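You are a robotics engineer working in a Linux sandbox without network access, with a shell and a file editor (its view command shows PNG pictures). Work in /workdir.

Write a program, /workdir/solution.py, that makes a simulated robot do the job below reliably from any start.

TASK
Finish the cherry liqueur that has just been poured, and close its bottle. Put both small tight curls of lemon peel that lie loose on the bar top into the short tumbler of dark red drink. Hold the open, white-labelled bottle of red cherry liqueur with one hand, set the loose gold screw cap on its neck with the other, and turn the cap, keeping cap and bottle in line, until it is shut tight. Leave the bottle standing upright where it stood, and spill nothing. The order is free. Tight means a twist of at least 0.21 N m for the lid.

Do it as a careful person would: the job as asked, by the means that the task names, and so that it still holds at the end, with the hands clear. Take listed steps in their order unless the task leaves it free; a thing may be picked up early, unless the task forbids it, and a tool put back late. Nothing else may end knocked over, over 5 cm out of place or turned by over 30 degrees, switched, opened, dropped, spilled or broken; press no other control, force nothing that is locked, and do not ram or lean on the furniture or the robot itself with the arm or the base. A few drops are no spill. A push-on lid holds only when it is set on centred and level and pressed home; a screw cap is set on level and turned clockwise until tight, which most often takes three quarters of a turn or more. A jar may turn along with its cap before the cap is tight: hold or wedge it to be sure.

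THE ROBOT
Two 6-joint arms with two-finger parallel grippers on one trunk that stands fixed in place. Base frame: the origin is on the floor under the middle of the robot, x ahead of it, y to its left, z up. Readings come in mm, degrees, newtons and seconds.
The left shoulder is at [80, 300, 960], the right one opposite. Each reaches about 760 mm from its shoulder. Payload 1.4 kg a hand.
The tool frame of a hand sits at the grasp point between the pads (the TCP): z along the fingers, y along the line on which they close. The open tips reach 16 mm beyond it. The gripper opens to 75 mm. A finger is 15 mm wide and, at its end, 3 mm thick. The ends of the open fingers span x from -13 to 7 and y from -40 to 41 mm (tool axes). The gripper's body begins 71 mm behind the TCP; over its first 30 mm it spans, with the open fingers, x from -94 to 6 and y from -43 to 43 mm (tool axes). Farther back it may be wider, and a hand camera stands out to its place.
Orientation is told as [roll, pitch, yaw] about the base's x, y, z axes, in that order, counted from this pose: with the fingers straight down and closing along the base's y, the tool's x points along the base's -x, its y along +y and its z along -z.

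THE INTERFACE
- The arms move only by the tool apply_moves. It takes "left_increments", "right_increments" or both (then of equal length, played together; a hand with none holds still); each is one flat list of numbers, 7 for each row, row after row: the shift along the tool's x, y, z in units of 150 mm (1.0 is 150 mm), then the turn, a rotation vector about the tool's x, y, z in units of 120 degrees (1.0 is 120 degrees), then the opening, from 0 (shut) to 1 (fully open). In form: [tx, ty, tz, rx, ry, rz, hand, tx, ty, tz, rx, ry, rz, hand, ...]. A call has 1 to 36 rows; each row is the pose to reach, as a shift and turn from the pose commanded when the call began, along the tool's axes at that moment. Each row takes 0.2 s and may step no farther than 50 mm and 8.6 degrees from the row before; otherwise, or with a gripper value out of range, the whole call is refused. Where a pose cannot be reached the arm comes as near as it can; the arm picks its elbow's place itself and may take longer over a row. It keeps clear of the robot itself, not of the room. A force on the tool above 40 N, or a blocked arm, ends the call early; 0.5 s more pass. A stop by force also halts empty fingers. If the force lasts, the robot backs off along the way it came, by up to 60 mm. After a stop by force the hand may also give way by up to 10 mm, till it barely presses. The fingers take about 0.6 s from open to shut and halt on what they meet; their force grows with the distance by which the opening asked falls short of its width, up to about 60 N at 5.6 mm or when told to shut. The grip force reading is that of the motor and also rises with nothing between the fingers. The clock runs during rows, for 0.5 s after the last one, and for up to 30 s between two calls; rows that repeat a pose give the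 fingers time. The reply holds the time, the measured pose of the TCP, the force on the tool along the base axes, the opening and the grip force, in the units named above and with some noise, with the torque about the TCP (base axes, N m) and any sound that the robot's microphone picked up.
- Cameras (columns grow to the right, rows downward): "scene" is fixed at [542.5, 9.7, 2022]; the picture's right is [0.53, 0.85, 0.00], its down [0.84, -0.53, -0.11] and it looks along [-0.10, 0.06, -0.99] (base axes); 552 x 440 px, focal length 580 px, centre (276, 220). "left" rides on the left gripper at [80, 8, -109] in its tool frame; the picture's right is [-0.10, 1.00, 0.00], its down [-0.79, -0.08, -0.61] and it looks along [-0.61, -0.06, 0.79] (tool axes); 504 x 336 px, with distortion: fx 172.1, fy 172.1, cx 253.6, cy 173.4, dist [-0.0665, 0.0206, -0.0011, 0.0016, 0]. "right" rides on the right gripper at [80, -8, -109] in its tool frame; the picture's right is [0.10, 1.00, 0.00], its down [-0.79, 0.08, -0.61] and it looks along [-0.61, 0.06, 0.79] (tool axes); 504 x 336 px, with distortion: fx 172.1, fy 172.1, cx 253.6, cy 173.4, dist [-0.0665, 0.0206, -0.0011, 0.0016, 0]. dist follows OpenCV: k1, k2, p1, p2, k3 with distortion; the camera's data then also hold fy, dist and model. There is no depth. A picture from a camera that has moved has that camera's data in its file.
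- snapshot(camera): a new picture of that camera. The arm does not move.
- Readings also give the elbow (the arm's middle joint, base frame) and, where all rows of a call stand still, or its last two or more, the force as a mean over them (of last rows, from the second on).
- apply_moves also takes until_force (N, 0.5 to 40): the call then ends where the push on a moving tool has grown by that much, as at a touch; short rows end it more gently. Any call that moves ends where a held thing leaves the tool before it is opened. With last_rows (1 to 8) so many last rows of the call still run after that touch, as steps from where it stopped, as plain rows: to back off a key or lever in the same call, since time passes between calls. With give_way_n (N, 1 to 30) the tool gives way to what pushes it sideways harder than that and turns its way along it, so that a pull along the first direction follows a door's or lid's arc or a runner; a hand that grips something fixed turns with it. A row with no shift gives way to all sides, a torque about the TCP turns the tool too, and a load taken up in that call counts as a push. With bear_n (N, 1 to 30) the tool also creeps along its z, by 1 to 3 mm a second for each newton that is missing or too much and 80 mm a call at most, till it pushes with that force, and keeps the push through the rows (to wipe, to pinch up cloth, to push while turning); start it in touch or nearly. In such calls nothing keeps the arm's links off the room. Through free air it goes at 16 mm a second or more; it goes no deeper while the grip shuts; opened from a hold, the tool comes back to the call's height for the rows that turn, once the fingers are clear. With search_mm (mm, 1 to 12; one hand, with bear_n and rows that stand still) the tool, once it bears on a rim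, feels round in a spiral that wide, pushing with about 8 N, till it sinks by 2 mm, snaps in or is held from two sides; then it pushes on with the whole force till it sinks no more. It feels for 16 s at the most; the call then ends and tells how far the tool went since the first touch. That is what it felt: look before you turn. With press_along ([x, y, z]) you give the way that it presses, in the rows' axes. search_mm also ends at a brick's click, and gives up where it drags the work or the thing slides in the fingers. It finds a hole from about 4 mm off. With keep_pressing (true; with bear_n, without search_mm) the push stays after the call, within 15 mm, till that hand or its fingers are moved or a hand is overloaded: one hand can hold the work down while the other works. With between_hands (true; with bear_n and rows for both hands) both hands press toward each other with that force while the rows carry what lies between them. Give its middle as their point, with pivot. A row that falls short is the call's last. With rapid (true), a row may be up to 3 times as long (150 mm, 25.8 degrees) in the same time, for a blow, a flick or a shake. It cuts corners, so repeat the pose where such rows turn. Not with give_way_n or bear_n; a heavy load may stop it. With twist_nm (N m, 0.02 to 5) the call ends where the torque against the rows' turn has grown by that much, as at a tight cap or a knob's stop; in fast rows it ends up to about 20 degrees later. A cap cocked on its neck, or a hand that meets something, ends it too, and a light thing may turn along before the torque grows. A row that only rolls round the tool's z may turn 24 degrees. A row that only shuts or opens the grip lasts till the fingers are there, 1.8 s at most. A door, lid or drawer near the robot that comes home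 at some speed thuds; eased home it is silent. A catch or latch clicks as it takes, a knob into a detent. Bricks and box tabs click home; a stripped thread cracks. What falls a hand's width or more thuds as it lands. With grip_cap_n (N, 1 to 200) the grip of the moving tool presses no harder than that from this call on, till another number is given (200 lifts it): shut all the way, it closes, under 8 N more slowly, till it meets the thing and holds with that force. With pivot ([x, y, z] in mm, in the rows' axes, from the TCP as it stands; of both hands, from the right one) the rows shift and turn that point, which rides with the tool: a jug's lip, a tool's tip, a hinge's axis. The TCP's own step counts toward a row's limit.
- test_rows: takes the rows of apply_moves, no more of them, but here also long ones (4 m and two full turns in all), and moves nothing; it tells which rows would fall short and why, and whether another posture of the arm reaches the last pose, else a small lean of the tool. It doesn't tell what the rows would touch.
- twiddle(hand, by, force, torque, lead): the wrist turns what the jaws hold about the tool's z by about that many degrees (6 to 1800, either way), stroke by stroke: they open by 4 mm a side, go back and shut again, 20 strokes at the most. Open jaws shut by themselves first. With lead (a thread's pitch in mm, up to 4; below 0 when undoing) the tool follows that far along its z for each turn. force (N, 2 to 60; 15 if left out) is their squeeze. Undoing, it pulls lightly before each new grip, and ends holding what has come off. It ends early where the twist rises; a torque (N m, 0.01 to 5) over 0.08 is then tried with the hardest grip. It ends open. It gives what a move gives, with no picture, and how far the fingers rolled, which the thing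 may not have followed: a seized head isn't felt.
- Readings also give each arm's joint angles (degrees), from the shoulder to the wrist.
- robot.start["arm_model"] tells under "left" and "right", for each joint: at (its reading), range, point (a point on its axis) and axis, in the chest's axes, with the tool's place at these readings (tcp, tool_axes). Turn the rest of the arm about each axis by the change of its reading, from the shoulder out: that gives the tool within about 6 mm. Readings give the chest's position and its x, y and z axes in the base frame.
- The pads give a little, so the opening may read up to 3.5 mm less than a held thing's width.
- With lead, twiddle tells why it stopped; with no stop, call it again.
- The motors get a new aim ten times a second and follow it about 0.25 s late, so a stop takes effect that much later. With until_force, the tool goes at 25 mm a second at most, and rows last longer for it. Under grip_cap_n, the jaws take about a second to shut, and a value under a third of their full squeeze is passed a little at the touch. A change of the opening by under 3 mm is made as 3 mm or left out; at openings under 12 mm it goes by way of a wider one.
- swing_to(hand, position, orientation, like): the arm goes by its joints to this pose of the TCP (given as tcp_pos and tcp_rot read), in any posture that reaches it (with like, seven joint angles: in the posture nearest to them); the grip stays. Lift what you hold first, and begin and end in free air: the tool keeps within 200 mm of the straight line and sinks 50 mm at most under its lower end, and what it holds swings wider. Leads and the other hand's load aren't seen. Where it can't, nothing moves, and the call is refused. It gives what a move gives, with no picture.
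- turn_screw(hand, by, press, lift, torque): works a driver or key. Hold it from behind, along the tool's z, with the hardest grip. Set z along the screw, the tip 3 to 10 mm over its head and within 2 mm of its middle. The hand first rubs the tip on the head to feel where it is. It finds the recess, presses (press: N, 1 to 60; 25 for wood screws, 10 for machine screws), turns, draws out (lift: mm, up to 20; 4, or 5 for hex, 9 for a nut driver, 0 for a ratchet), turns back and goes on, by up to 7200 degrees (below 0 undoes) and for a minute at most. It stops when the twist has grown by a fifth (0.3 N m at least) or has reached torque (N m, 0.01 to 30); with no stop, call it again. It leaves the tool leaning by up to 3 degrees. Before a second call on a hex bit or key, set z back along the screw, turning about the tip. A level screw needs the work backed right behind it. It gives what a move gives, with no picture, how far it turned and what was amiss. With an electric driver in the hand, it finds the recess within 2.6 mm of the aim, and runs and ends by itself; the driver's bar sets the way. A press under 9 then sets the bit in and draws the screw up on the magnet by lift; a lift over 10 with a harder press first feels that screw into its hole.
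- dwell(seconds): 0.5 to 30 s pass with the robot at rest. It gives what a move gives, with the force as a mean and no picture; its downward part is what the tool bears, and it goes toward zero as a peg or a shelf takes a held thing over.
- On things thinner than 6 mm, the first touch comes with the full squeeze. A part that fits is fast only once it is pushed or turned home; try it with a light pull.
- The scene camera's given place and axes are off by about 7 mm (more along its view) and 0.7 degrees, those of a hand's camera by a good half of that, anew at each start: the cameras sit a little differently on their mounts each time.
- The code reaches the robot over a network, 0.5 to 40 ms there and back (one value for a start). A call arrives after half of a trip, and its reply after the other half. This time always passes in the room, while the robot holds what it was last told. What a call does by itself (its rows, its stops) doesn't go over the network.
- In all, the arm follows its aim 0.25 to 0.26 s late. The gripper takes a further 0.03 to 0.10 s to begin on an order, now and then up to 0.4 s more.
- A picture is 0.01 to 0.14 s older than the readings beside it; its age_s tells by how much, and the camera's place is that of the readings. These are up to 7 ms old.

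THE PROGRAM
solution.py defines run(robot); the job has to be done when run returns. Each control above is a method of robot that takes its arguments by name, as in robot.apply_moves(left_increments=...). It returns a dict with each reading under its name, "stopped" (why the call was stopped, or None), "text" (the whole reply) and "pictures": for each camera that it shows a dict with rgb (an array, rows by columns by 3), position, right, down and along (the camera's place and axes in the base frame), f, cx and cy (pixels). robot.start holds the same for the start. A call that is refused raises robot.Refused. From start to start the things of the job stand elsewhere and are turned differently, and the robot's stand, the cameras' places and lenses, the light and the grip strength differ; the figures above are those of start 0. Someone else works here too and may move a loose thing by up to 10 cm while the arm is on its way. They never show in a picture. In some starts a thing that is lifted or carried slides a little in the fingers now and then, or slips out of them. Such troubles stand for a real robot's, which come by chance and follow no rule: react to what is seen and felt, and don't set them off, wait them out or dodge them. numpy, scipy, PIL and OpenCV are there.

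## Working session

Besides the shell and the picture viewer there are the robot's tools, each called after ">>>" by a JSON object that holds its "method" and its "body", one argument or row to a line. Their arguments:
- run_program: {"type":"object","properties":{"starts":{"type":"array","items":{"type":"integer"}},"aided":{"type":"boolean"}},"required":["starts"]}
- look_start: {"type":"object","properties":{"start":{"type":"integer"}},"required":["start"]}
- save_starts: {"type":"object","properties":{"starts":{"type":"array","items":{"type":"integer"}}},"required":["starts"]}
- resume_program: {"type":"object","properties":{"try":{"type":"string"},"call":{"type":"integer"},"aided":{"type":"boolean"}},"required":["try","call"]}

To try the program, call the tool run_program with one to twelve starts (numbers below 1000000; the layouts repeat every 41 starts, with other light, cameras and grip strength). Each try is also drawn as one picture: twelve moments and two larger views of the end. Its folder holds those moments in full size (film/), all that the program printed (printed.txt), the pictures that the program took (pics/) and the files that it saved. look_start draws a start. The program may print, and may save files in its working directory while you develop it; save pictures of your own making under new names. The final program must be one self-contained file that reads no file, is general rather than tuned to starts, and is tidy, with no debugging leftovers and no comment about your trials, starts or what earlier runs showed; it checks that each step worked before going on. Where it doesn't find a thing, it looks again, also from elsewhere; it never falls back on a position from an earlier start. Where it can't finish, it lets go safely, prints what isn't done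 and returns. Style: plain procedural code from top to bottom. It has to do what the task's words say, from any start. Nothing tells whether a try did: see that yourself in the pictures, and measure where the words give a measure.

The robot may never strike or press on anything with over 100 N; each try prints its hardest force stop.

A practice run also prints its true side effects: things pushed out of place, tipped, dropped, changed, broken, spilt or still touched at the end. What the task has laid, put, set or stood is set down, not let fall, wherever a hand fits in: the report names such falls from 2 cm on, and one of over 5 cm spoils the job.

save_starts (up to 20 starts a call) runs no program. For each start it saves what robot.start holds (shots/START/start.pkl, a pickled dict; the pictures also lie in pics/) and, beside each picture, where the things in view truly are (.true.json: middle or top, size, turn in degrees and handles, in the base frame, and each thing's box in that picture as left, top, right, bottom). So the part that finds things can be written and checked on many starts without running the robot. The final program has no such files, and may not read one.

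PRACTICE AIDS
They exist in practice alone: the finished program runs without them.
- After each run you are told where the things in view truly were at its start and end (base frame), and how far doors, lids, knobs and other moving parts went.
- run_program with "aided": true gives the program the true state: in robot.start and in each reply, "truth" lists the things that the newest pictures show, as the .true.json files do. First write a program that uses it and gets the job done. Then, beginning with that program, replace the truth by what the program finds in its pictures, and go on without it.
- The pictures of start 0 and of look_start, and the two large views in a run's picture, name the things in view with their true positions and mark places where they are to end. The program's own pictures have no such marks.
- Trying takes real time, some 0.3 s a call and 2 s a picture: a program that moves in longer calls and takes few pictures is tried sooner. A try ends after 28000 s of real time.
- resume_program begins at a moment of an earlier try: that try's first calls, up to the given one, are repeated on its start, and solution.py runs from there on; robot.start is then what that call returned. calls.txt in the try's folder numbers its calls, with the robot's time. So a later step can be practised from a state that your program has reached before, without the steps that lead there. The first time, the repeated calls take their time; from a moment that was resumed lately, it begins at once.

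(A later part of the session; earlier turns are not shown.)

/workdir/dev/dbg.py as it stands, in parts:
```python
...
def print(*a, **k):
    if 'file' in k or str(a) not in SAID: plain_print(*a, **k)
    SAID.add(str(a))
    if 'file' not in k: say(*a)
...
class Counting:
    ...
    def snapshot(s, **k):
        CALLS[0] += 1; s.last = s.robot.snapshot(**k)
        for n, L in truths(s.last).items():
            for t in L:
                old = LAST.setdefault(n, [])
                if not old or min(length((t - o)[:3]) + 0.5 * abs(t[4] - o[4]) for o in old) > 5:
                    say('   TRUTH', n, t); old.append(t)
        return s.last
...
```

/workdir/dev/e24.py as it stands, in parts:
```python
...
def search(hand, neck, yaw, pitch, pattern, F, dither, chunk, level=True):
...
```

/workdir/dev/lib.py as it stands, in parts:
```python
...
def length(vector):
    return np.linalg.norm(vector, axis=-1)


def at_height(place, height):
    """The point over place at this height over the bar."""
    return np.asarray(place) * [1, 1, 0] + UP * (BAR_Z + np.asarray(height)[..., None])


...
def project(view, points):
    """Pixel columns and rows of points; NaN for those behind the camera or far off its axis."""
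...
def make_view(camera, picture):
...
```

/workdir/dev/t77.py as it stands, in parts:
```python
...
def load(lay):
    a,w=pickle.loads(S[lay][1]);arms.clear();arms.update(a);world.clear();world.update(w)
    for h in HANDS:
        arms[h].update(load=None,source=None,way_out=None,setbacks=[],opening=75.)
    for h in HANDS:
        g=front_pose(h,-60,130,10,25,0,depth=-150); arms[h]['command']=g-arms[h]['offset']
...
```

>>> {"method": "run_program", "body": {
  "starts": [832,833,834,835,836,837,838,839,840,841,842,843],
  "aided": false
}}

```text
start 832: the program ran to its end; ended at 527 s after 257 calls; force stops 0; side effects: none; picture: runs/077_start832/film.png
truly, at the start (base frame, mm): lemon twist middle [496.0, -204.0, 928.0], turned 67.0 degrees; tumbler middle [676.0, -103.0, 966.0], turned 159.0 degrees; lemon twist middle [606.0, 0.0, 928.0], turned 98.0 degrees; liqueur bottle middle [536.0, 177.0, 1046.0], turned -95.0 degrees; lid middle [550.0, 300.0, 931.0], turned 90.0 degrees; middle bar drawer middle [603.0, -150.0, 771.0], slid to 0.0 (shut 0.0, open 320.0); left bar drawer middle [603.0, 540.0, 771.0], slid to 0.0 (shut 0.0, open 320.0)
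truly, at the end (base frame, mm): tumbler middle [676.0, -103.0, 966.0], turned 159.0 degrees; liqueur bottle middle [534.0, 182.0, 1046.0], turned -109.0 degrees; lid middle [534.0, 182.0, 1165.0], turned 153.0 degrees
truly, parts that move: middle bar drawer slides from 0 (shut) to 320 (open) mm: 0 at the start, 0 to 0 on the way, 0 at the end; left bar drawer slides from 0 (shut) to 320 (open) mm: 0 at the start, 0 to 0 on the way, 0 at the end; empty swing-top bottle lever turns from 0 (shut) to 135 (open) degrees: -0 at the start, -0 to -0 on the way, -0 at the end; empty swing-top bottle stopper turns from 0 (shut) to 180 (open) degrees: 0 at the start, 0 to 0 on the way, 0 at the end; empty swing-top bottle bail turns from 0 (shut) to 170 (open) degrees: -0 at the start, -0 to -0 on the way, -0 at the end; lemon juice bottle bail turns from 0 (shut) to 170 (open) degrees: 168.1 at the start, 168.1 to 168.1 on the way, 168.1 at the end; lemon juice bottle stopper turns from 0 (shut) to 180 (open) degrees: -157.3 at the start, -157.3 to -157.3 on the way, -157.3 at the end; lemon juice bottle lever turns from 0 (shut) to 135 (open) degrees: 24.3 at the start, 24.3 to 24.3 on the way, 24.3 at the end
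Done.

start 833: the program ran to its end; ended at 655 s after 313 calls; force stops 0; side effects: none; picture: runs/077_start833/film.png
truly, at the start (base frame, mm): lemon twist middle [709.0, -268.0, 928.0], turned 73.0 degrees; tumbler middle [686.0, -59.0, 966.0], turned -120.0 degrees; lemon twist middle [611.0, -156.0, 928.0], turned 64.0 degrees; liqueur bottle middle [579.0, 105.0, 1046.0], turned 66.0 degrees; lid middle [650.0, 250.0, 931.0], turned 90.0 degrees; middle bar drawer middle [703.0, -200.0, 771.0], slid to 0.0 (shut 0.0, open 320.0); left bar drawer middle [703.0, 490.0, 771.0], slid to 0.0 (shut 0.0, open 320.0)
truly, at the end (base frame, mm): tumbler middle [686.0, -59.0, 966.0], turned -120.0 degrees; liqueur bottle middle [578.0, 105.0, 1046.0], turned 63.0 degrees; lid middle [578.0, 105.0, 1166.0], turned 168.0 degrees; left bar drawer middle [703.0, 490.0, 771.0], slid to 0.0 (shut 0.0, open 320.0)
truly, parts that move: middle bar drawer slides from 0 (shut) to 320 (open) mm: 0 at the start, 0 to 0 on the way, 0 at the end; left bar drawer slides from 0 (shut) to 320 (open) mm: 0 at the start, 0 to 0 on the way, 0 at the end; lemon juice bottle stopper turns from 0 (shut) to 180 (open) degrees: -157.3 at the start, -157.3 to -157.3 on the way, -157.3 at the end; lemon juice bottle bail turns from 0 (shut) to 170 (open) degrees: 168.1 at the start, 168.1 to 168.1 on the way, 168.1 at the end; lemon juice bottle lever turns from 0 (shut) to 135 (open) degrees: 24.3 at the start, 24.3 to 24.3 on the way, 24.3 at the end; honey syrup bottle lever turns from 0 (shut) to 135 (open) degrees: 25 at the start, 25 to 25 on the way, 25 at the end; honey syrup bottle stopper turns from 0 (shut) to 180 (open) degrees: -63.8 at the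 start, -63.8 to -63.8 on the way, -63.8 at the end; honey syrup bottle bail turns from 0 (shut) to 170 (open) degrees: 160.2 at the start, 160.2 to 160.2 on the way, 160.2 at the end
Done.

start 834: the program ran to its end; ended at 543 s after 271 calls; force stops 0; side effects: none; picture: runs/077_start834/film.png
truly, at the start (base frame, mm): lemon twist middle [620.0, -158.0, 928.0], turned -77.0 degrees; tumbler middle [607.0, -17.0, 966.0], turned -180.0 degrees; lemon twist middle [585.0, 102.0, 928.0], turned -142.0 degrees; liqueur bottle middle [602.0, 200.0, 1046.0], turned -99.0 degrees; lid middle [600.0, 300.0, 931.0], turned 90.0 degrees; middle bar drawer middle [653.0, -150.0, 771.0], slid to 0.0 (shut 0.0, open 320.0); left bar drawer middle [653.0, 540.0, 771.0], slid to 0.0 (shut 0.0, open 320.0); lemon juice bottle middle [820.0, -356.0, 1014.0], turned 100.0 degrees; lemon juice bottle stopper middle [821.0, -320.0, 1029.0], turned to -157.3 degrees (shut 0.0, open 180.0)
truly, at the end (base frame, mm): tumbler middle [607.0, -17.0, 966.0], turned -179.0 degrees; liqueur bottle middle [600.0, 204.0, 1046.0], turned -108.0 degrees; lid middle [600.0, 204.0, 1165.0], turned 151.0 degrees
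truly, parts that move: middle bar drawer slides from 0 (shut) to 320 (open) mm: 0 at the start, 0 to 0 on the way, 0 at the end; left bar drawer slides from 0 (shut) to 320 (open) mm: 0 at the start, 0 to 0 on the way, 0 at the end; lemon juice bottle stopper turns from 0 (shut) to 180 (open) degrees: -157.3 at the start, -157.3 to -157.3 on the way, -157.3 at the end; honey syrup bottle lever turns from 0 (shut) to 135 (open) degrees: 25 at the start, 25 to 25 on the way, 25 at the end; lemon juice bottle bail turns from 0 (shut) to 170 (open) degrees: 168.1 at the start, 168.1 to 168.1 on the way, 168.1 at the end; lemon juice bottle lever turns from 0 (shut) to 135 (open) degrees: 24.3 at the start, 24.3 to 24.3 on the way, 24.3 at the end; honey syrup bottle bail turns from 0 (shut) to 170 (open) degrees: 160.2 at the start, 160.2 to 160.2 on the way, 160.2 at the end; empty swing-top bottle lever turns from 0 (shut) to 135 (open) degrees: -0 at the start, -0 to -0 on the way, -0 at the end
Done.

start 835: the program ran to its end; ended at 509 s after 254 calls; force stops 0; side effects: none; picture: runs/077_start835/film.png
truly, at the start (base frame, mm): lemon twist middle [443.0, -173.0, 928.0], turned 49.0 degrees; tumbler middle [610.0, -13.0, 966.0], turned 14.0 degrees; lemon twist middle [522.0, 31.0, 928.0], turned -163.0 degrees; liqueur bottle middle [608.0, 242.0, 1046.0], turned 32.0 degrees; lid middle [500.0, 250.0, 931.0], turned 90.0 degrees; middle bar drawer middle [553.0, -200.0, 771.0], slid to 0.0 (shut 0.0, open 320.0); left bar drawer middle [553.0, 490.0, 771.0], slid to 0.0 (shut 0.0, open 320.0); lemon juice bottle middle [720.0, -406.0, 1014.0], turned 100.0 degrees; lemon juice bottle stopper middle [721.0, -370.0, 1029.0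], turned to -157.3 degrees (shut 0.0, open 180.0)
truly, at the end (base frame, mm): tumbler middle [610.0, -13.0, 966.0], turned 14.0 degrees; liqueur bottle middle [607.0, 242.0, 1046.0], turned 28.0 degrees; lid middle [607.0, 242.0, 1165.0], turned -178.0 degrees; left bar drawer middle [553.0, 490.0, 771.0], slid to 0.0 (shut 0.0, open 320.0)
truly, parts that move: middle bar drawer slides from 0 (shut) to 320 (open) mm: 0 at the start, 0 to 0 on the way, 0 at the end; left bar drawer slides from 0 (shut) to 320 (open) mm: 0 at the start, 0 to 0 on the way, 0 at the end; lemon juice bottle stopper turns from 0 (shut) to 180 (open) degrees: -157.3 at the start, -157.3 to -157.3 on the way, -157.3 at the end; lemon juice bottle lever turns from 0 (shut) to 135 (open) degrees: 24.3 at the start, 24.3 to 24.3 on the way, 24.3 at the end; lemon juice bottle bail turns from 0 (shut) to 170 (open) degrees: 168.1 at the start, 168.1 to 168.1 on the way, 168.1 at the end; honey syrup bottle lever turns from 0 (shut) to 135 (open) degrees: 25 at the start, 25 to 25 on the way, 25 at the end; honey syrup bottle bail turns from 0 (shut) to 170 (open) degrees: 160.2 at the start, 160.2 to 160.2 on the way, 160.2 at the end; empty swing-top bottle lever turns from 0 (shut) to 135 (open) degrees: -0 at the start, -0 to -0 on the way, -0 at the end
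Done.

start 836: the program ran to its end; ended at 681 s after 339 calls; force stops 0; side effects: none; picture: runs/077_start836/film.png
truly, at the start (base frame, mm): lemon twist middle [558.0, -491.0, 928.0], turned -94.0 degrees; tumbler middle [419.0, -256.0, 966.0], turned 58.0 degrees; lemon twist middle [485.0, -134.0, 928.0], turned -55.0 degrees; liqueur bottle middle [662.0, -116.0, 1046.0], turned 154.0 degrees; left bar drawer middle [553.0, 290.0, 771.0], slid to 0.0 (shut 0.0, open 320.0); lid middle [500.0, 50.0, 931.0], turned 90.0 degrees; middle bar drawer middle [553.0, -400.0, 771.0], slid to 0.0 (shut 0.0, open 320.0)
truly, at the end (base frame, mm): lemon twist middle [435.0, -267.0, 940.0], turned 88.0 degrees; tumbler middle [419.0, -256.0, 966.0], turned 58.0 degrees; liqueur bottle middle [659.0, -111.0, 1046.0], turned 144.0 degrees; middle bar drawer middle [553.0, -400.0, 771.0], slid to 0.0 (shut 0.0, open 320.0); left bar drawer middle [553.0, 290.0, 771.0], slid to 0.0 (shut 0.0, open 320.0)
truly, parts that move: left bar drawer slides from 0 (shut) to 320 (open) mm: 0 at the start, 0 to 0 on the way, 0 at the end; middle bar drawer slides from 0 (shut) to 320 (open) mm: 0 at the start, 0 to 0 on the way, 0 at the end; lemon juice bottle stopper turns from 0 (shut) to 180 (open) degrees: -157.3 at the start, -157.3 to -157.3 on the way, -157.3 at the end; lemon juice bottle bail turns from 0 (shut) to 170 (open) degrees: 168.1 at the start, 168.1 to 168.1 on the way, 168.1 at the end; lemon juice bottle lever turns from 0 (shut) to 135 (open) degrees: 24.3 at the start, 24.3 to 24.3 on the way, 24.3 at the end; honey syrup bottle lever turns from 0 (shut) to 135 (open) degrees: 25 at the start, 25 to 25 on the way,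 25 at the end; honey syrup bottle bail turns from 0 (shut) to 170 (open) degrees: 160.2 at the start, 160.2 to 160.2 on the way, 160.2 at the end; honey syrup bottle stopper turns from 0 (shut) to 180 (open) degrees: -63.8 at the start, -63.8 to -63.8 on the way, -63.8 at the end
Done.

start 837: the program ran to its end; ended at 515 s after 250 calls; force stops 0; side effects: none; picture: runs/077_start837/film.png
truly, at the start (base frame, mm): lemon twist middle [572.0, -144.0, 928.0], turned -43.0 degrees; tumbler middle [463.0, -212.0, 966.0], turned -114.0 degrees; lemon twist middle [481.0, -30.0, 928.0], turned 95.0 degrees; liqueur bottle middle [537.0, 60.0, 1046.0], turned -114.0 degrees; lid middle [500.0, 150.0, 931.0], turned 90.0 degrees; middle bar drawer middle [553.0, -300.0, 771.0], slid to 0.0 (shut 0.0, open 320.0); left bar drawer middle [553.0, 390.0, 771.0], slid to 0.0 (shut 0.0, open 320.0)
truly, at the end (base frame, mm): tumbler middle [463.0, -212.0, 966.0], turned -114.0 degrees; lemon twist middle [481.0, -225.0, 946.0], turned -14.0 degrees; liqueur bottle middle [538.0, 61.0, 1046.0], turned -120.0 degrees; left bar drawer middle [553.0, 390.0, 771.0], slid to 0.0 (shut 0.0, open 320.0); middle bar drawer middle [553.0, -300.0, 771.0], slid to 0.0 (shut 0.0, open 320.0); lid middle [538.0, 61.0, 1165.0], turned 137.0 degrees
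truly, parts that move: middle bar drawer slides from 0 (shut) to 320 (open) mm: 0 at the start, 0 to 0 on the way, 0 at the end; left bar drawer slides from 0 (shut) to 320 (open) mm: 0 at the start, 0 to 0 on the way, 0 at the end; lemon juice bottle stopper turns from 0 (shut) to 180 (open) degrees: -157.3 at the start, -157.3 to -157.3 on the way, -157.3 at the end; honey syrup bottle lever turns from 0 (shut) to 135 (open) degrees: 25 at the start, 25 to 25 on the way, 25 at the end; lemon juice bottle bail turns from 0 (shut) to 170 (open) degrees: 168.1 at the start, 168.1 to 168.1 on the way, 168.1 at the end; lemon juice bottle lever turns from 0 (shut) to 135 (open) degrees: 24.3 at the start, 24.3 to 24.3 on the way, 24.3 at the end; honey syrup bottle bail turns from 0 (shut) to 170 (open) degrees: 160.2 at the start, 160.2 to 160.2 on the way, 160.2 at the end; honey syrup bottle stopper turns from 0 (shut) to 180 (open) degrees: -63.8 at the start, -63.8 to -63.8 on the way, -63.8 at the end
Done.

start 838: the program ran to its end; ended at 745 s after 376 calls; force stops 0; side effects: none; picture: runs/077_start838/film.png
truly, at the start (base frame, mm): lemon twist middle [540.0, -344.0, 928.0], turned 14.0 degrees; tumbler middle [752.0, -168.0, 966.0], turned 115.0 degrees; lemon twist middle [493.0, 62.0, 928.0], turned -138.0 degrees; liqueur bottle middle [683.0, 121.0, 1046.0], turned 81.0 degrees; lid middle [600.0, 200.0, 931.0], turned 90.0 degrees; left bar drawer middle [653.0, 440.0, 771.0], slid to 0.0 (shut 0.0, open 320.0); middle bar drawer middle [653.0, -250.0, 771.0], slid to 0.0 (shut 0.0, open 320.0)
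truly, at the end (base frame, mm): lemon twist middle [733.0, -161.0, 940.0], turned 114.0 degrees; tumbler middle [752.0, -168.0, 966.0], turned 115.0 degrees; liqueur bottle middle [679.0, 120.0, 1046.0], turned 78.0 degrees; left bar drawer middle [653.0, 440.0, 771.0], slid to 0.0 (shut 0.0, open 320.0); lid middle [679.0, 120.0, 1165.0], turned 160.0 degrees; middle bar drawer middle [653.0, -250.0, 771.0], slid to 0.0 (shut 0.0, open 320.0)
truly, parts that move: left bar drawer slides from 0 (shut) to 320 (open) mm: 0 at the start, 0 to 0 on the way, 0 at the end; middle bar drawer slides from 0 (shut) to 320 (open) mm: 0 at the start, 0 to 0 on the way, 0 at the end; empty swing-top bottle lever turns from 0 (shut) to 135 (open) degrees: -0 at the start, -0 to -0 on the way, -0 at the end; lemon juice bottle bail turns from 0 (shut) to 170 (open) degrees: 168.1 at the start, 168.1 to 168.1 on the way, 168.1 at the end; lemon juice bottle stopper turns from 0 (shut) to 180 (open) degrees: -157.3 at the start, -157.3 to -157.3 on the way, -157.3 at the end; lemon juice bottle lever turns from 0 (shut) to 135 (open) degrees: 24.3 at the start, 24.3 to 24.3 on the way, 24.3 at the end; honey syrup bottle stopper turns from 0 (shut) to 180 (open) degrees: -63.8 at the start, -63.8 to -63.8 on the way, -63.8 at the end; honey syrup bottle lever turns from 0 (shut) to 135 (open) degrees: 25 at the start, 25 to 25 on the way, 25 at the end
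Done.

start 839: the program ran to its end; ended at 1091 s after 492 calls; force stops 0; side effects: none; picture: runs/077_start839/film.png
truly, at the start (base frame, mm): lemon twist middle [789.0, -207.0, 928.0], turned 117.0 degrees; tumbler middle [722.0, -109.0, 966.0], turned -163.0 degrees; lemon twist middle [623.0, -186.0, 928.0], turned 25.0 degrees; liqueur bottle middle [615.0, 36.0, 1046.0], turned 105.0 degrees; lid middle [650.0, 200.0, 931.0], turned 90.0 degrees; middle bar drawer middle [703.0, -250.0, 771.0], slid to 0.0 (shut 0.0, open 320.0); left bar drawer middle [703.0, 440.0, 771.0], slid to 0.0 (shut 0.0, open 320.0)
truly, at the end (base frame, mm): lemon twist middle [707.0, -99.0, 940.0], turned -74.0 degrees; tumbler middle [722.0, -109.0, 966.0], turned -163.0 degrees; lemon twist middle [740.0, -115.0, 940.0], turned 27.0 degrees; liqueur bottle middle [615.0, 38.0, 1046.0], turned 101.0 degrees; lid middle [615.0, 38.0, 1165.0], turned 161.0 degrees; left bar drawer middle [703.0, 440.0, 771.0], slid to 0.0 (shut 0.0, open 320.0); middle bar drawer middle [703.0, -250.0, 771.0], slid to 0.0 (shut 0.0, open 320.0)
truly, parts that move: middle bar drawer slides from 0 (shut) to 320 (open) mm: 0 at the start, 0 to 0 on the way, 0 at the end; left bar drawer slides from 0 (shut) to 320 (open) mm: 0 at the start, 0 to 0 on the way, 0 at the end; lemon juice bottle stopper turns from 0 (shut) to 180 (open) degrees: -157.3 at the start, -157.3 to -157.3 on the way, -157.3 at the end; lemon juice bottle bail turns from 0 (shut) to 170 (open) degrees: 168.1 at the start, 168.1 to 168.1 on the way, 168.1 at the end; lemon juice bottle lever turns from 0 (shut) to 135 (open) degrees: 24.3 at the start, 24.3 to 24.3 on the way, 24.3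 at the end; honey syrup bottle stopper turns from 0 (shut) to 180 (open) degrees: -63.8 at the start, -63.8 to -63.8 on the way, -63.8 at the end; honey syrup bottle lever turns from 0 (shut) to 135 (open) degrees: 25 at the start, 25 to 25 on the way, 25 at the end; honey syrup bottle bail turns from 0 (shut) to 170 (open) degrees: 160.2 at the start, 160.2 to 160.2 on the way, 160.2 at the end
Trouble: the curl 2 slipped out of the fingers
Done.

start 840: the program ran to its end; ended at 543 s after 272 calls; force stops 0; side effects: none; picture: runs/077_start840/film.png
truly, at the start (base frame, mm): lemon twist middle [628.0, -262.0, 928.0], turned 13.0 degrees; tumbler middle [669.0, -119.0, 966.0], turned -114.0 degrees; lemon twist middle [571.0, 18.0, 928.0], turned 100.0 degrees; liqueur bottle middle [625.0, 107.0, 1046.0], turned 151.0 degrees; lid middle [650.0, 200.0, 931.0], turned 90.0 degrees; middle bar drawer middle [703.0, -250.0, 771.0], slid to 0.0 (shut 0.0, open 320.0); left bar drawer middle [703.0, 440.0, 771.0], slid to 0.0 (shut 0.0, open 320.0)
truly, at the end (base frame, mm): tumbler middle [669.0, -119.0, 966.0], turned -114.0 degrees; lemon twist middle [665.0, -123.0, 941.0], turned 10.0 degrees; liqueur bottle middle [624.0, 107.0, 1046.0], turned 151.0 degrees; lid middle [624.0, 107.0, 1165.0], turned 170.0 degrees; left bar drawer middle [703.0, 440.0, 771.0], slid to 0.0 (shut 0.0, open 320.0); middle bar drawer middle [703.0, -250.0, 771.0], slid to 0.0 (shut 0.0, open 320.0)
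truly, parts that move: middle bar drawer slides from 0 (shut) to 320 (open) mm: 0 at the start, 0 to 0 on the way, 0 at the end; left bar drawer slides from 0 (shut) to 320 (open) mm: 0 at the start, 0 to 0 on the way, 0 at the end; lemon juice bottle stopper turns from 0 (shut) to 180 (open) degrees: -157.3 at the start, -157.3 to -157.3 on the way, -157.3 at the end; lemon juice bottle bail turns from 0 (shut) to 170 (open) degrees: 168.1 at the start, 168.1 to 168.1 on the way, 168.1 at the end; lemon juice bottle lever turns from 0 (shut) to 135 (open) degrees: 24.3 at the start, 24.3 to 24.3 on the way, 24.3 at the end; honey syrup bottle stopper turns from 0 (shut) to 180 (open) degrees: -63.8 at the start, -63.8 to -63.8 on the way, -63.8 at the end; honey syrup bottle lever turns from 0 (shut) to 135 (open) degrees: 25 at the start, 25 to 25 on the way, 25 at the end; honey syrup bottle bail turns from 0 (shut) to 170 (open) degrees: 160.2 at the start, 160.2 to 160.2 on the way, 160.2 at the end
Done.

start 841: the program ran to its end; ended at 503 s after 253 calls; force stops 0; side effects: none; picture: runs/077_start841/film.png
truly, at the start (base frame, mm): lemon twist middle [487.0, -75.0, 928.0], turned -158.0 degrees; tumbler middle [638.0, -63.0, 966.0], turned -145.0 degrees; lemon twist middle [393.0, -196.0, 928.0], turned -91.0 degrees; liqueur bottle middle [539.0, 48.0, 1046.0], turned -12.0 degrees; lid middle [450.0, 200.0, 931.0], turned 90.0 degrees; left bar drawer middle [503.0, 440.0, 771.0], slid to 0.0 (shut 0.0, open 320.0); lemon reamer middle [705.0, 275.0, 951.0], turned -90.0 degrees; middle bar drawer middle [503.0, -250.0, 771.0], slid to 0.0 (shut 0.0, open 320.0); lemon juice bottle middle [670.0, -456.0, 1014.0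], turned 100.0 degrees; lemon juice bottle bail middle [671.0, -433.0, 1047.0], turned to 168.1 degrees (shut 0.0, open 170.0); lemon juice bottle lever middle [671.0, -442.0, 1072.0], turned to 24.3 degrees (shut 0.0, open 135.0); lemon juice bottle stopper middle [671.0, -420.0, 1029.0], turned to -157.3 degrees (shut 0.0, open 180.0)
truly, at the end (base frame, mm): tumbler middle [638.0, -63.0, 966.0], turned -145.0 degrees; liqueur bottle middle [540.0, 49.0, 1046.0], turned -12.0 degrees; left bar drawer middle [503.0, 440.0, 771.0], slid to 0.0 (shut 0.0, open 320.0); middle bar drawer middle [503.0, -250.0, 771.0], slid to 0.0 (shut 0.0, open 320.0)
truly, parts that move: left bar drawer slides from 0 (shut) to 320 (open) mm: 0 at the start, 0 to 0 on the way, 0 at the end; middle bar drawer slides from 0 (shut) to 320 (open) mm: 0 at the start, 0 to 0 on the way, 0 at the end; lemon juice bottle bail turns from 0 (shut) to 170 (open) degrees: 168.1 at the start, 168.1 to 168.1 on the way, 168.1 at the end; lemon juice bottle lever turns from 0 (shut) to 135 (open) degrees: 24.3 at the start, 24.3 to 24.3 on the way, 24.3 at the end; lemon juice bottle stopper turns from 0 (shut) to 180 (open) degrees: -157.3 at the start, -157.3 to -157.3 on the way, -157.3 at the end; empty swing-top bottle lever turns from 0 (shut) to 135 (open) degrees: -0 at the start, -0 to -0 on the way, -0 at the end; empty swing-top bottle bail turns from 0 (shut) to 170 (open) degrees: -0 at the start, -0 to -0 on the way, -0 at the end; empty swing-top bottle stopper turns from 0 (shut) to 180 (open) degrees: 0 at the start, 0 to 0 on the way, 0 at the end
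Done.

start 842: the program ran to its end; ended at 733 s after 366 calls; force stops 0; side effects: none; picture: runs/077_start842/film.png
truly, at the start (base frame, mm): tumbler middle [593.0, -107.0, 966.0], turned 89.0 degrees; lemon twist middle [575.0, -55.0, 928.0], turned -1.0 degrees; liqueur bottle middle [706.0, 22.0, 1046.0], turned -125.0 degrees; middle bar drawer middle [653.0, -200.0, 771.0], slid to 0.0 (shut 0.0, open 320.0); left bar drawer middle [653.0, 490.0, 771.0], slid to 0.0 (shut 0.0, open 320.0); lemon juice bottle middle [820.0, -406.0, 1014.0], turned 100.0 degrees
truly, at the end (base frame, mm): tumbler middle [593.0, -107.0, 966.0], turned 89.0 degrees; liqueur bottle middle [704.0, 24.0, 1046.0], turned -126.0 degrees; left bar drawer middle [653.0, 490.0, 771.0], slid to 0.0 (shut 0.0, open 320.0)
truly, parts that move: middle bar drawer slides from 0 (shut) to 320 (open) mm: 0 at the start, 0 to 0 on the way, 0 at the end; left bar drawer slides from 0 (shut) to 320 (open) mm: 0 at the start, 0 to 0 on the way, 0 at the end; lemon juice bottle stopper turns from 0 (shut) to 180 (open) degrees: -157.3 at the start, -157.3 to -157.3 on the way, -157.3 at the end; lemon juice bottle bail turns from 0 (shut) to 170 (open) degrees: 168.1 at the start, 168.1 to 168.1 on the way, 168.1 at the end; lemon juice bottle lever turns from 0 (shut) to 135 (open) degrees: 24.3 at the start, 24.3 to 24.3 on the way, 24.3 at the end; honey syrup bottle lever turns from 0 (shut) to 135 (open) degrees: 25 at the start, 25 to 25 on the way, 25 at the end; honey syrup bottle bail turns from 0 (shut) to 170 (open) degrees: 160.2 at the start, 160.2 to 160.2 on the way, 160.2 at the end; honey syrup bottle stopper turns from 0 (shut) to 180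 (open) degrees: -63.8 at the start, -63.8 to -63.8 on the way, -63.8 at the end
Done.

start 843: the program ran to its end; ended at 752 s after 367 calls; force stops 0; side effects: none; picture: runs/077_start843/film.png
truly, at the start (base frame, mm): lemon twist middle [576.0, -166.0, 928.0], turned 23.0 degrees; tumbler middle [645.0, -228.0, 966.0], turned -41.0 degrees; lemon twist middle [549.0, 105.0, 928.0], turned -105.0 degrees; liqueur bottle middle [731.0, 76.0, 1046.0], turned -151.0 degrees; lid middle [650.0, 250.0, 931.0], turned 90.0 degrees; middle bar drawer middle [703.0, -200.0, 771.0], slid to 0.0 (shut 0.0, open 320.0); left bar drawer middle [703.0, 490.0, 771.0], slid to 0.0 (shut 0.0, open 320.0)
truly, at the end (base frame, mm): tumbler middle [645.0, -228.0, 966.0], turned -42.0 degrees; liqueur bottle middle [727.0, 76.0, 1046.0], turned -153.0 degrees; left bar drawer middle [703.0, 490.0, 771.0], slid to 0.0 (shut 0.0, open 320.0)
truly, parts that move: middle bar drawer slides from 0 (shut) to 320 (open) mm: 0 at the start, 0 to 0 on the way, 0 at the end; left bar drawer slides from 0 (shut) to 320 (open) mm: 0 at the start, 0 to 0 on the way, 0 at the end; lemon juice bottle lever turns from 0 (shut) to 135 (open) degrees: 24.3 at the start, 24.3 to 24.3 on the way, 24.3 at the end; lemon juice bottle stopper turns from 0 (shut) to 180 (open) degrees: -157.3 at the start, -157.3 to -157.3 on the way, -157.3 at the end; lemon juice bottle bail turns from 0 (shut) to 170 (open) degrees: 168.1 at the start, 168.1 to 168.1 on the way, 168.1 at the end; honey syrup bottle stopper turns from 0 (shut) to 180 (open) degrees: -63.8 at the start, -63.8 to -63.8 on the way, -63.8 at the end; honey syrup bottle lever turns from 0 (shut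) to 135 (open) degrees: 25 at the start, 25 to 25 on the way, 25 at the end; honey syrup bottle bail turns from 0 (shut) to 170 (open) degrees: 160.2 at the start, 160.2 to 160.2 on the way, 160.2 at the end
Done.
```

```bash
cd /workdir/dev; cat > ver.py <<'E'
import sys,glob,json,pickle,cv2,numpy as np
from lib import make_view,project,at_height,length
S=pickle.load(open('states.pkl','rb'))
def view(png):
    j=json.load(open(png[:-4]+'.json')); j['rgb']=cv2.imread(png)[...,::-1]
    v=make_view('scene' if 'scene' in png else 'left',j); v['raw']=np.ascontiguousarray(j['rgb']); return v
def crop(v,p,half,size=150,flip=False):
    q=project(v,p); im=cv2.getRectSubPix(v['raw'],(2*half,2*half),tuple(map(float,np.nan_to_num(q))))
    im=cv2.resize(im,(size,size),interpolation=cv2.INTER_CUBIC); return np.ascontiguousarray(im[::-1,::-1]) if flip else im
tiles=[]
for d in sorted(glob.glob(f'/workdir/runs/{sys.argv[1]}_start*')):
    n=int(d.split('start')[1]); T=pickle.loads(S[n%41][1])[1]['things']
    pics=sorted(glob.glob(d+'/pics/*.png'),key=lambda f:int(f.split('/')[-1].split('_')[0]))[-13:]
    V=[view(p) for p in pics]; sc=V[-1]
    def best(p):
        c=[v for v in V[:-1] if (np.abs(project(v,p)-[252,168])<[225,140]).all()]
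        return sorted(c,key=lambda v:length(v['place']-p))
    t=at_height(T['tumbler'],25); b=at_height(T['bottle'],235)
    row=[crop(sc,t,28)]
    from lib import behind_bottle,world
    c=[v for v in best(b) if project(v,b)[1]<150 or abs(project(v,b)[0]-252)>125] or best(b)
    row.append(crop(c[0],b,30,flip=True) if c else row[0]*0)
    row.append(crop(sc,at_height((T['tumbler']+T['bottle'])/2,0),150))
    im=np.hstack(row); cv2.putText(im,str(n),(3,14),0,0.5,(0,255,0),1); tiles.append(im)
while len(tiles)%3: tiles.append(tiles[0]*0)
cv2.imwrite('/workdir/pics/a.png',np.vstack([np.hstack(tiles[i:i+3]) for i in range(0,len(tiles),3)])[...,::-1])
E
python3 ver.py 077
```

```text
(no output)
```

View /workdir/pics/a.png

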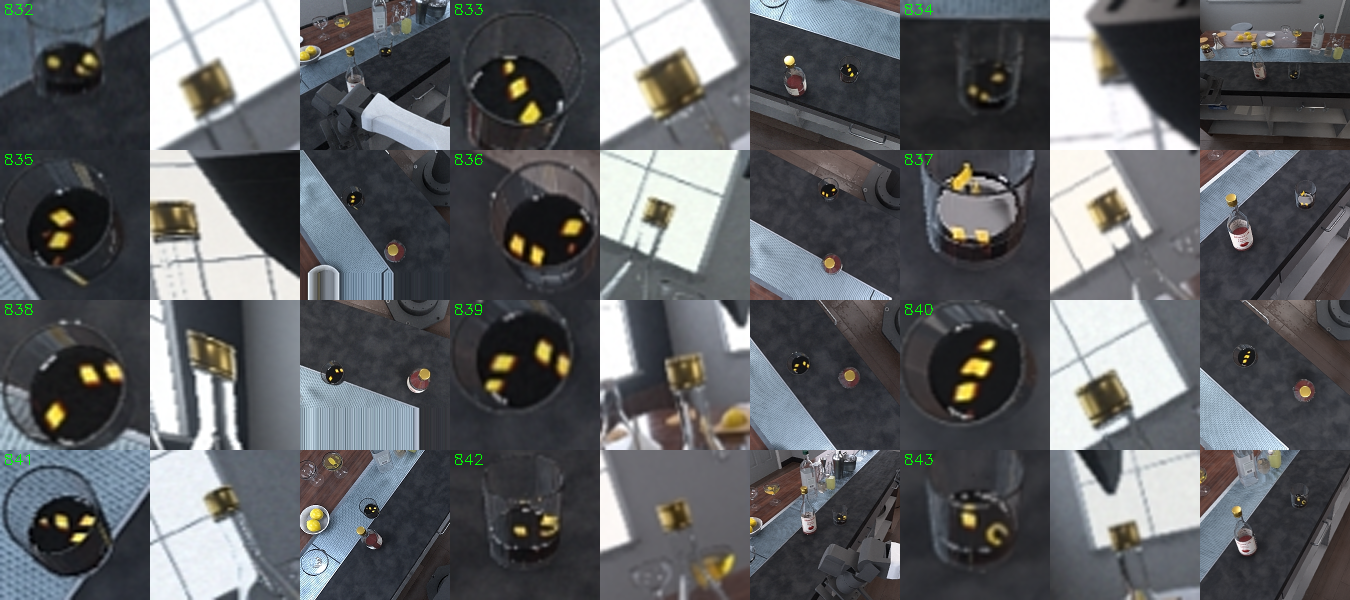

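```bash
cd /workdir; cp solution.py dev/final_077.py; awk '{printf "%s:%s%s ", $1, $2, ($4=="snapshot"?"*":"")}' runs/077_start833/calls.txt | tr ' ' '\n' | sed -n 165,292p | tr '\n' ' '; echo; grep -h "TRUTH cap.* 116[0-9]\." runs/07[46]*/detail.txt runs/06*/detail.txt runs/05*/detail.txt 2>/dev/null | sed 's/.*TRUTH cap//' | tr -d '[]' | awk '{print $3}' | sort | uniq -c
```

```text
165:346.3* 166:349.7 167:349.7* 168:353.6 169:354.5 170:358.0 171:358.1* 172:360.2 173:362.1 174:365.7 175:369.2 176:370.7 177:372.4 178:375.0 179:376.9 180:380.4 181:381.3 182:383.1 183:386.2 184:387.5 185:392.6 186:392.7* 187:392.7* 188:392.8* 189:395.8 190:395.8* 191:398.9 192:401.0 193:402.9 194:406.4 195:410.0 196:411.1 197:411.8 198:415.2 199:415.2* 200:418.8 201:420.7 202:424.2 203:427.7 204:429.2 205:431.0 206:435.9 207:437.9 208:441.4 209:444.9 210:448.4 211:452.0 212:455.5 213:459.0 214:465.1 215:468.1 216:471.6 217:475.1 218:476.2 219:478.4 220:481.9 221:485.4 222:488.9 223:490.4 224:491.5 225:492.6 226:493.7 227:494.9 228:496.1 229:497.2 230:499.0 231:502.5 232:506.0 233:509.5 234:513.1 235:514.0 236:515.1 237:516.2 238:517.4 239:518.5 240:519.6 241:520.7 242:522.5 243:526.2 244:529.7 245:533.2 246:534.2 247:535.3 248:536.4 249:537.5 250:538.6 251:539.8 252:540.9 253:542.2 254:545.8 255:549.3 256:552.8 257:554.2 258:555.4 259:556.5 260:557.6 261:558.7 262:559.8 263:561.0 264:562.3 265:565.8 266:569.4 267:572.9 268:574.3 269:575.4 270:576.5 271:577.7 272:578.6 273:580.8 274:584.3 275:587.9 276:591.4 277:592.3 278:593.4 279:594.3 280:596.1 281:597.0 282:598.7 283:602.6 284:603.6 285:608.7 286:609.6 287:613.0 288:613.0* 289:617.2 290:617.2* 291:620.2 292:620.2* 
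      3 1165.
      1 1168.
      9 1169.
```

```bash
cd /workdir; cat > solution.py <<'E'
def run(robot):
    for camera in ("scene", "left", "right"):
        r = robot.snapshot(camera=camera)
        print(camera, [(t["name"], t["centre"], t["yaw"], t["tilt"]) for t in r["truth"] if t["name"] in ("lid", "liqueur bottle")])
    print("moments", r["left_moment"], r["right_moment"], r["left_gripper_width"], r["right_gripper_width"])
E
```

```text
(no output)
```

>>> {"method": "resume_program", "body": {
  "try": "077_start833",
  "call": 222,
  "aided": true
}}

```text
start 833: the program crashed; ended at 489 s after 3 calls; force stops 0; side effects: liqueur bottle is still touched; picture: runs/078_start833/film.png
truly, at the start (base frame, mm): lemon twist middle [709.0, -268.0, 928.0], turned 73.0 degrees; tumbler middle [686.0, -59.0, 966.0], turned -120.0 degrees; lemon twist middle [611.0, -156.0, 928.0], turned 64.0 degrees; liqueur bottle middle [579.0, 105.0, 1046.0], turned 66.0 degrees; lid middle [650.0, 250.0, 931.0], turned 90.0 degrees; middle bar drawer middle [703.0, -200.0, 771.0], slid to 0.0 (shut 0.0, open 320.0); left bar drawer middle [703.0, 490.0, 771.0], slid to 0.0 (shut 0.0, open 320.0)
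truly, at the end (base frame, mm): tumbler middle [686.0, -59.0, 966.0], turned -120.0 degrees; liqueur bottle middle [578.0, 105.0, 1047.0], turned 65.0 degrees; lid middle [577.0, 105.0, 1169.0], turned 80.0 degrees; lemon reamer middle [905.0, 325.0, 951.0], turned -90.0 degrees
truly, parts that move: middle bar drawer slides from 0 (shut) to 320 (open) mm: 0 at the start, 0 to 0 on the way, 0 at the end; left bar drawer slides from 0 (shut) to 320 (open) mm: 0 at the start, 0 to 0 on the way, 0 at the end; lemon juice bottle stopper turns from 0 (shut) to 180 (open) degrees: -157.3 at the start, -157.3 to -157.3 on the way, -157.3 at the end; lemon juice bottle bail turns from 0 (shut) to 170 (open) degrees: 168.1 at the start, 168.1 to 168.1 on the way, 168.1 at the end; lemon juice bottle lever turns from 0 (shut) to 135 (open) degrees: 24.3 at the start, 24.3 to 24.3 on the way, 24.3 at the end; honey syrup bottle lever turns from 0 (shut) to 135 (open) degrees: 25 at the start, 25 to 25 on the way, 25 at the end; honey syrup bottle stopper turns from 0 (shut) to 180 (open) degrees: -63.8 at the start, -63.8 to -63.8 on the way, -63.8 at the end
scene [('liqueur bottle', [578.0, 105.0, 1047.0], 65.0, 0), ('lid', [577.0, 105.0, 1169.0], 80.0, 0)]
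left [('liqueur bottle', [578.0, 105.0, 1047.0], 65.0, 0), ('lid', [577.0, 105.0, 1169.0], 80.0, 0)]
right [('liqueur bottle', [578.0, 105.0, 1047.0], 65.0, 0), ('lid', [577.0, 105.0, 1169.0], 80.0, 0)]
Traceback (most recent call last):
  File "solution.py", line 5, in run
    print("moments", r["left_moment"], r["right_moment"], r["left_gripper_width"], r["right_gripper_width"])
                     ~^^^^^^^^^^^^^^^
KeyError: 'left_moment'
```

>>> {"method": "resume_program", "body": {
  "try": "077_start833",
  "call": 278,
  "aided": true
}}

```text
start 833: the program crashed; ended at 593 s after 3 calls; force stops 0; side effects: liqueur bottle is still touched; liqueur bottle/cap is still touched; picture: runs/079_start833/film.png
truly, at the start (base frame, mm): lemon twist middle [709.0, -268.0, 928.0], turned 73.0 degrees; tumbler middle [686.0, -59.0, 966.0], turned -120.0 degrees; lemon twist middle [611.0, -156.0, 928.0], turned 64.0 degrees; liqueur bottle middle [579.0, 105.0, 1046.0], turned 66.0 degrees; lid middle [650.0, 250.0, 931.0], turned 90.0 degrees; middle bar drawer middle [703.0, -200.0, 771.0], slid to 0.0 (shut 0.0, open 320.0); left bar drawer middle [703.0, 490.0, 771.0], slid to 0.0 (shut 0.0, open 320.0)
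truly, at the end (base frame, mm): tumbler middle [686.0, -59.0, 966.0], turned -120.0 degrees; liqueur bottle middle [579.0, 106.0, 1047.0], turned 63.0 degrees; lid middle [579.0, 106.0, 1166.0], turned 167.0 degrees; lemon reamer middle [905.0, 325.0, 951.0], turned -90.0 degrees
truly, parts that move: middle bar drawer slides from 0 (shut) to 320 (open) mm: 0 at the start, 0 to 0 on the way, 0 at the end; left bar drawer slides from 0 (shut) to 320 (open) mm: 0 at the start, 0 to 0 on the way, 0 at the end
scene [('liqueur bottle', [579.0, 106.0, 1047.0], 63.0, 0), ('lid', [579.0, 106.0, 1166.0], 167.0, 0)]
left [('liqueur bottle', [579.0, 106.0, 1047.0], 63.0, 0), ('lid', [579.0, 106.0, 1166.0], 167.0, 0)]
right [('liqueur bottle', [579.0, 106.0, 1047.0], 63.0, 0), ('lid', [579.0, 106.0, 1166.0], 167.0, 0)]
Traceback (most recent call last):
  File "solution.py", line 5, in run
    print("moments", r["left_moment"], r["right_moment"], r["left_gripper_width"], r["right_gripper_width"])
                     ~^^^^^^^^^^^^^^^
KeyError: 'left_moment'
```

```bash
cd /workdir; cp dev/final_077.py solution.py; md5sum solution.py; python3 - <<'E'
import re,glob,numpy as np
for f in sorted(glob.glob('/workdir/runs/07[46]*/detail.txt')):
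    g=[]; 
    for l in open(f):
        if 'grasp cap' in l: g.append([])
        m=re.search(r'turn yaw (\S+) M (\S+) (\S+)',l)
        if m: g[-1].append((float(m[2])-float(m[3]))/2)
    g=[x for x in g if x]
    if not g: continue
    free=np.median(sum(g,[])[:6]); print(f.split('/')[3],'free max %.2f'%max(np.array(sum(g[:-2],[]))-free),'last two grips',[np.round(np.array(x)-free,2).tolist() for x in g[-2:]])
E
```

```text
2a80f088394f6fd6248aafb63dabf014  solution.py
074_start621 free max 0.04 last two grips [[0.07, 0.2, 0.27], [0.72]]
074_start622 free max 0.04 last two grips [[0.08, 0.24, 0.37], [0.26, 0.55]]
076_start620 free max 0.04 last two grips [[-0.02, 0.12, 0.24, 0.49], [0.61]]
076_start809 free max 0.08 last two grips [[-0.07, -0.02, -0.02, 0.08, 0.2, 0.27], [0.51]]
076_start826 free max 0.05 last two grips [[0.07, 0.22, 0.32], [0.54]]
```

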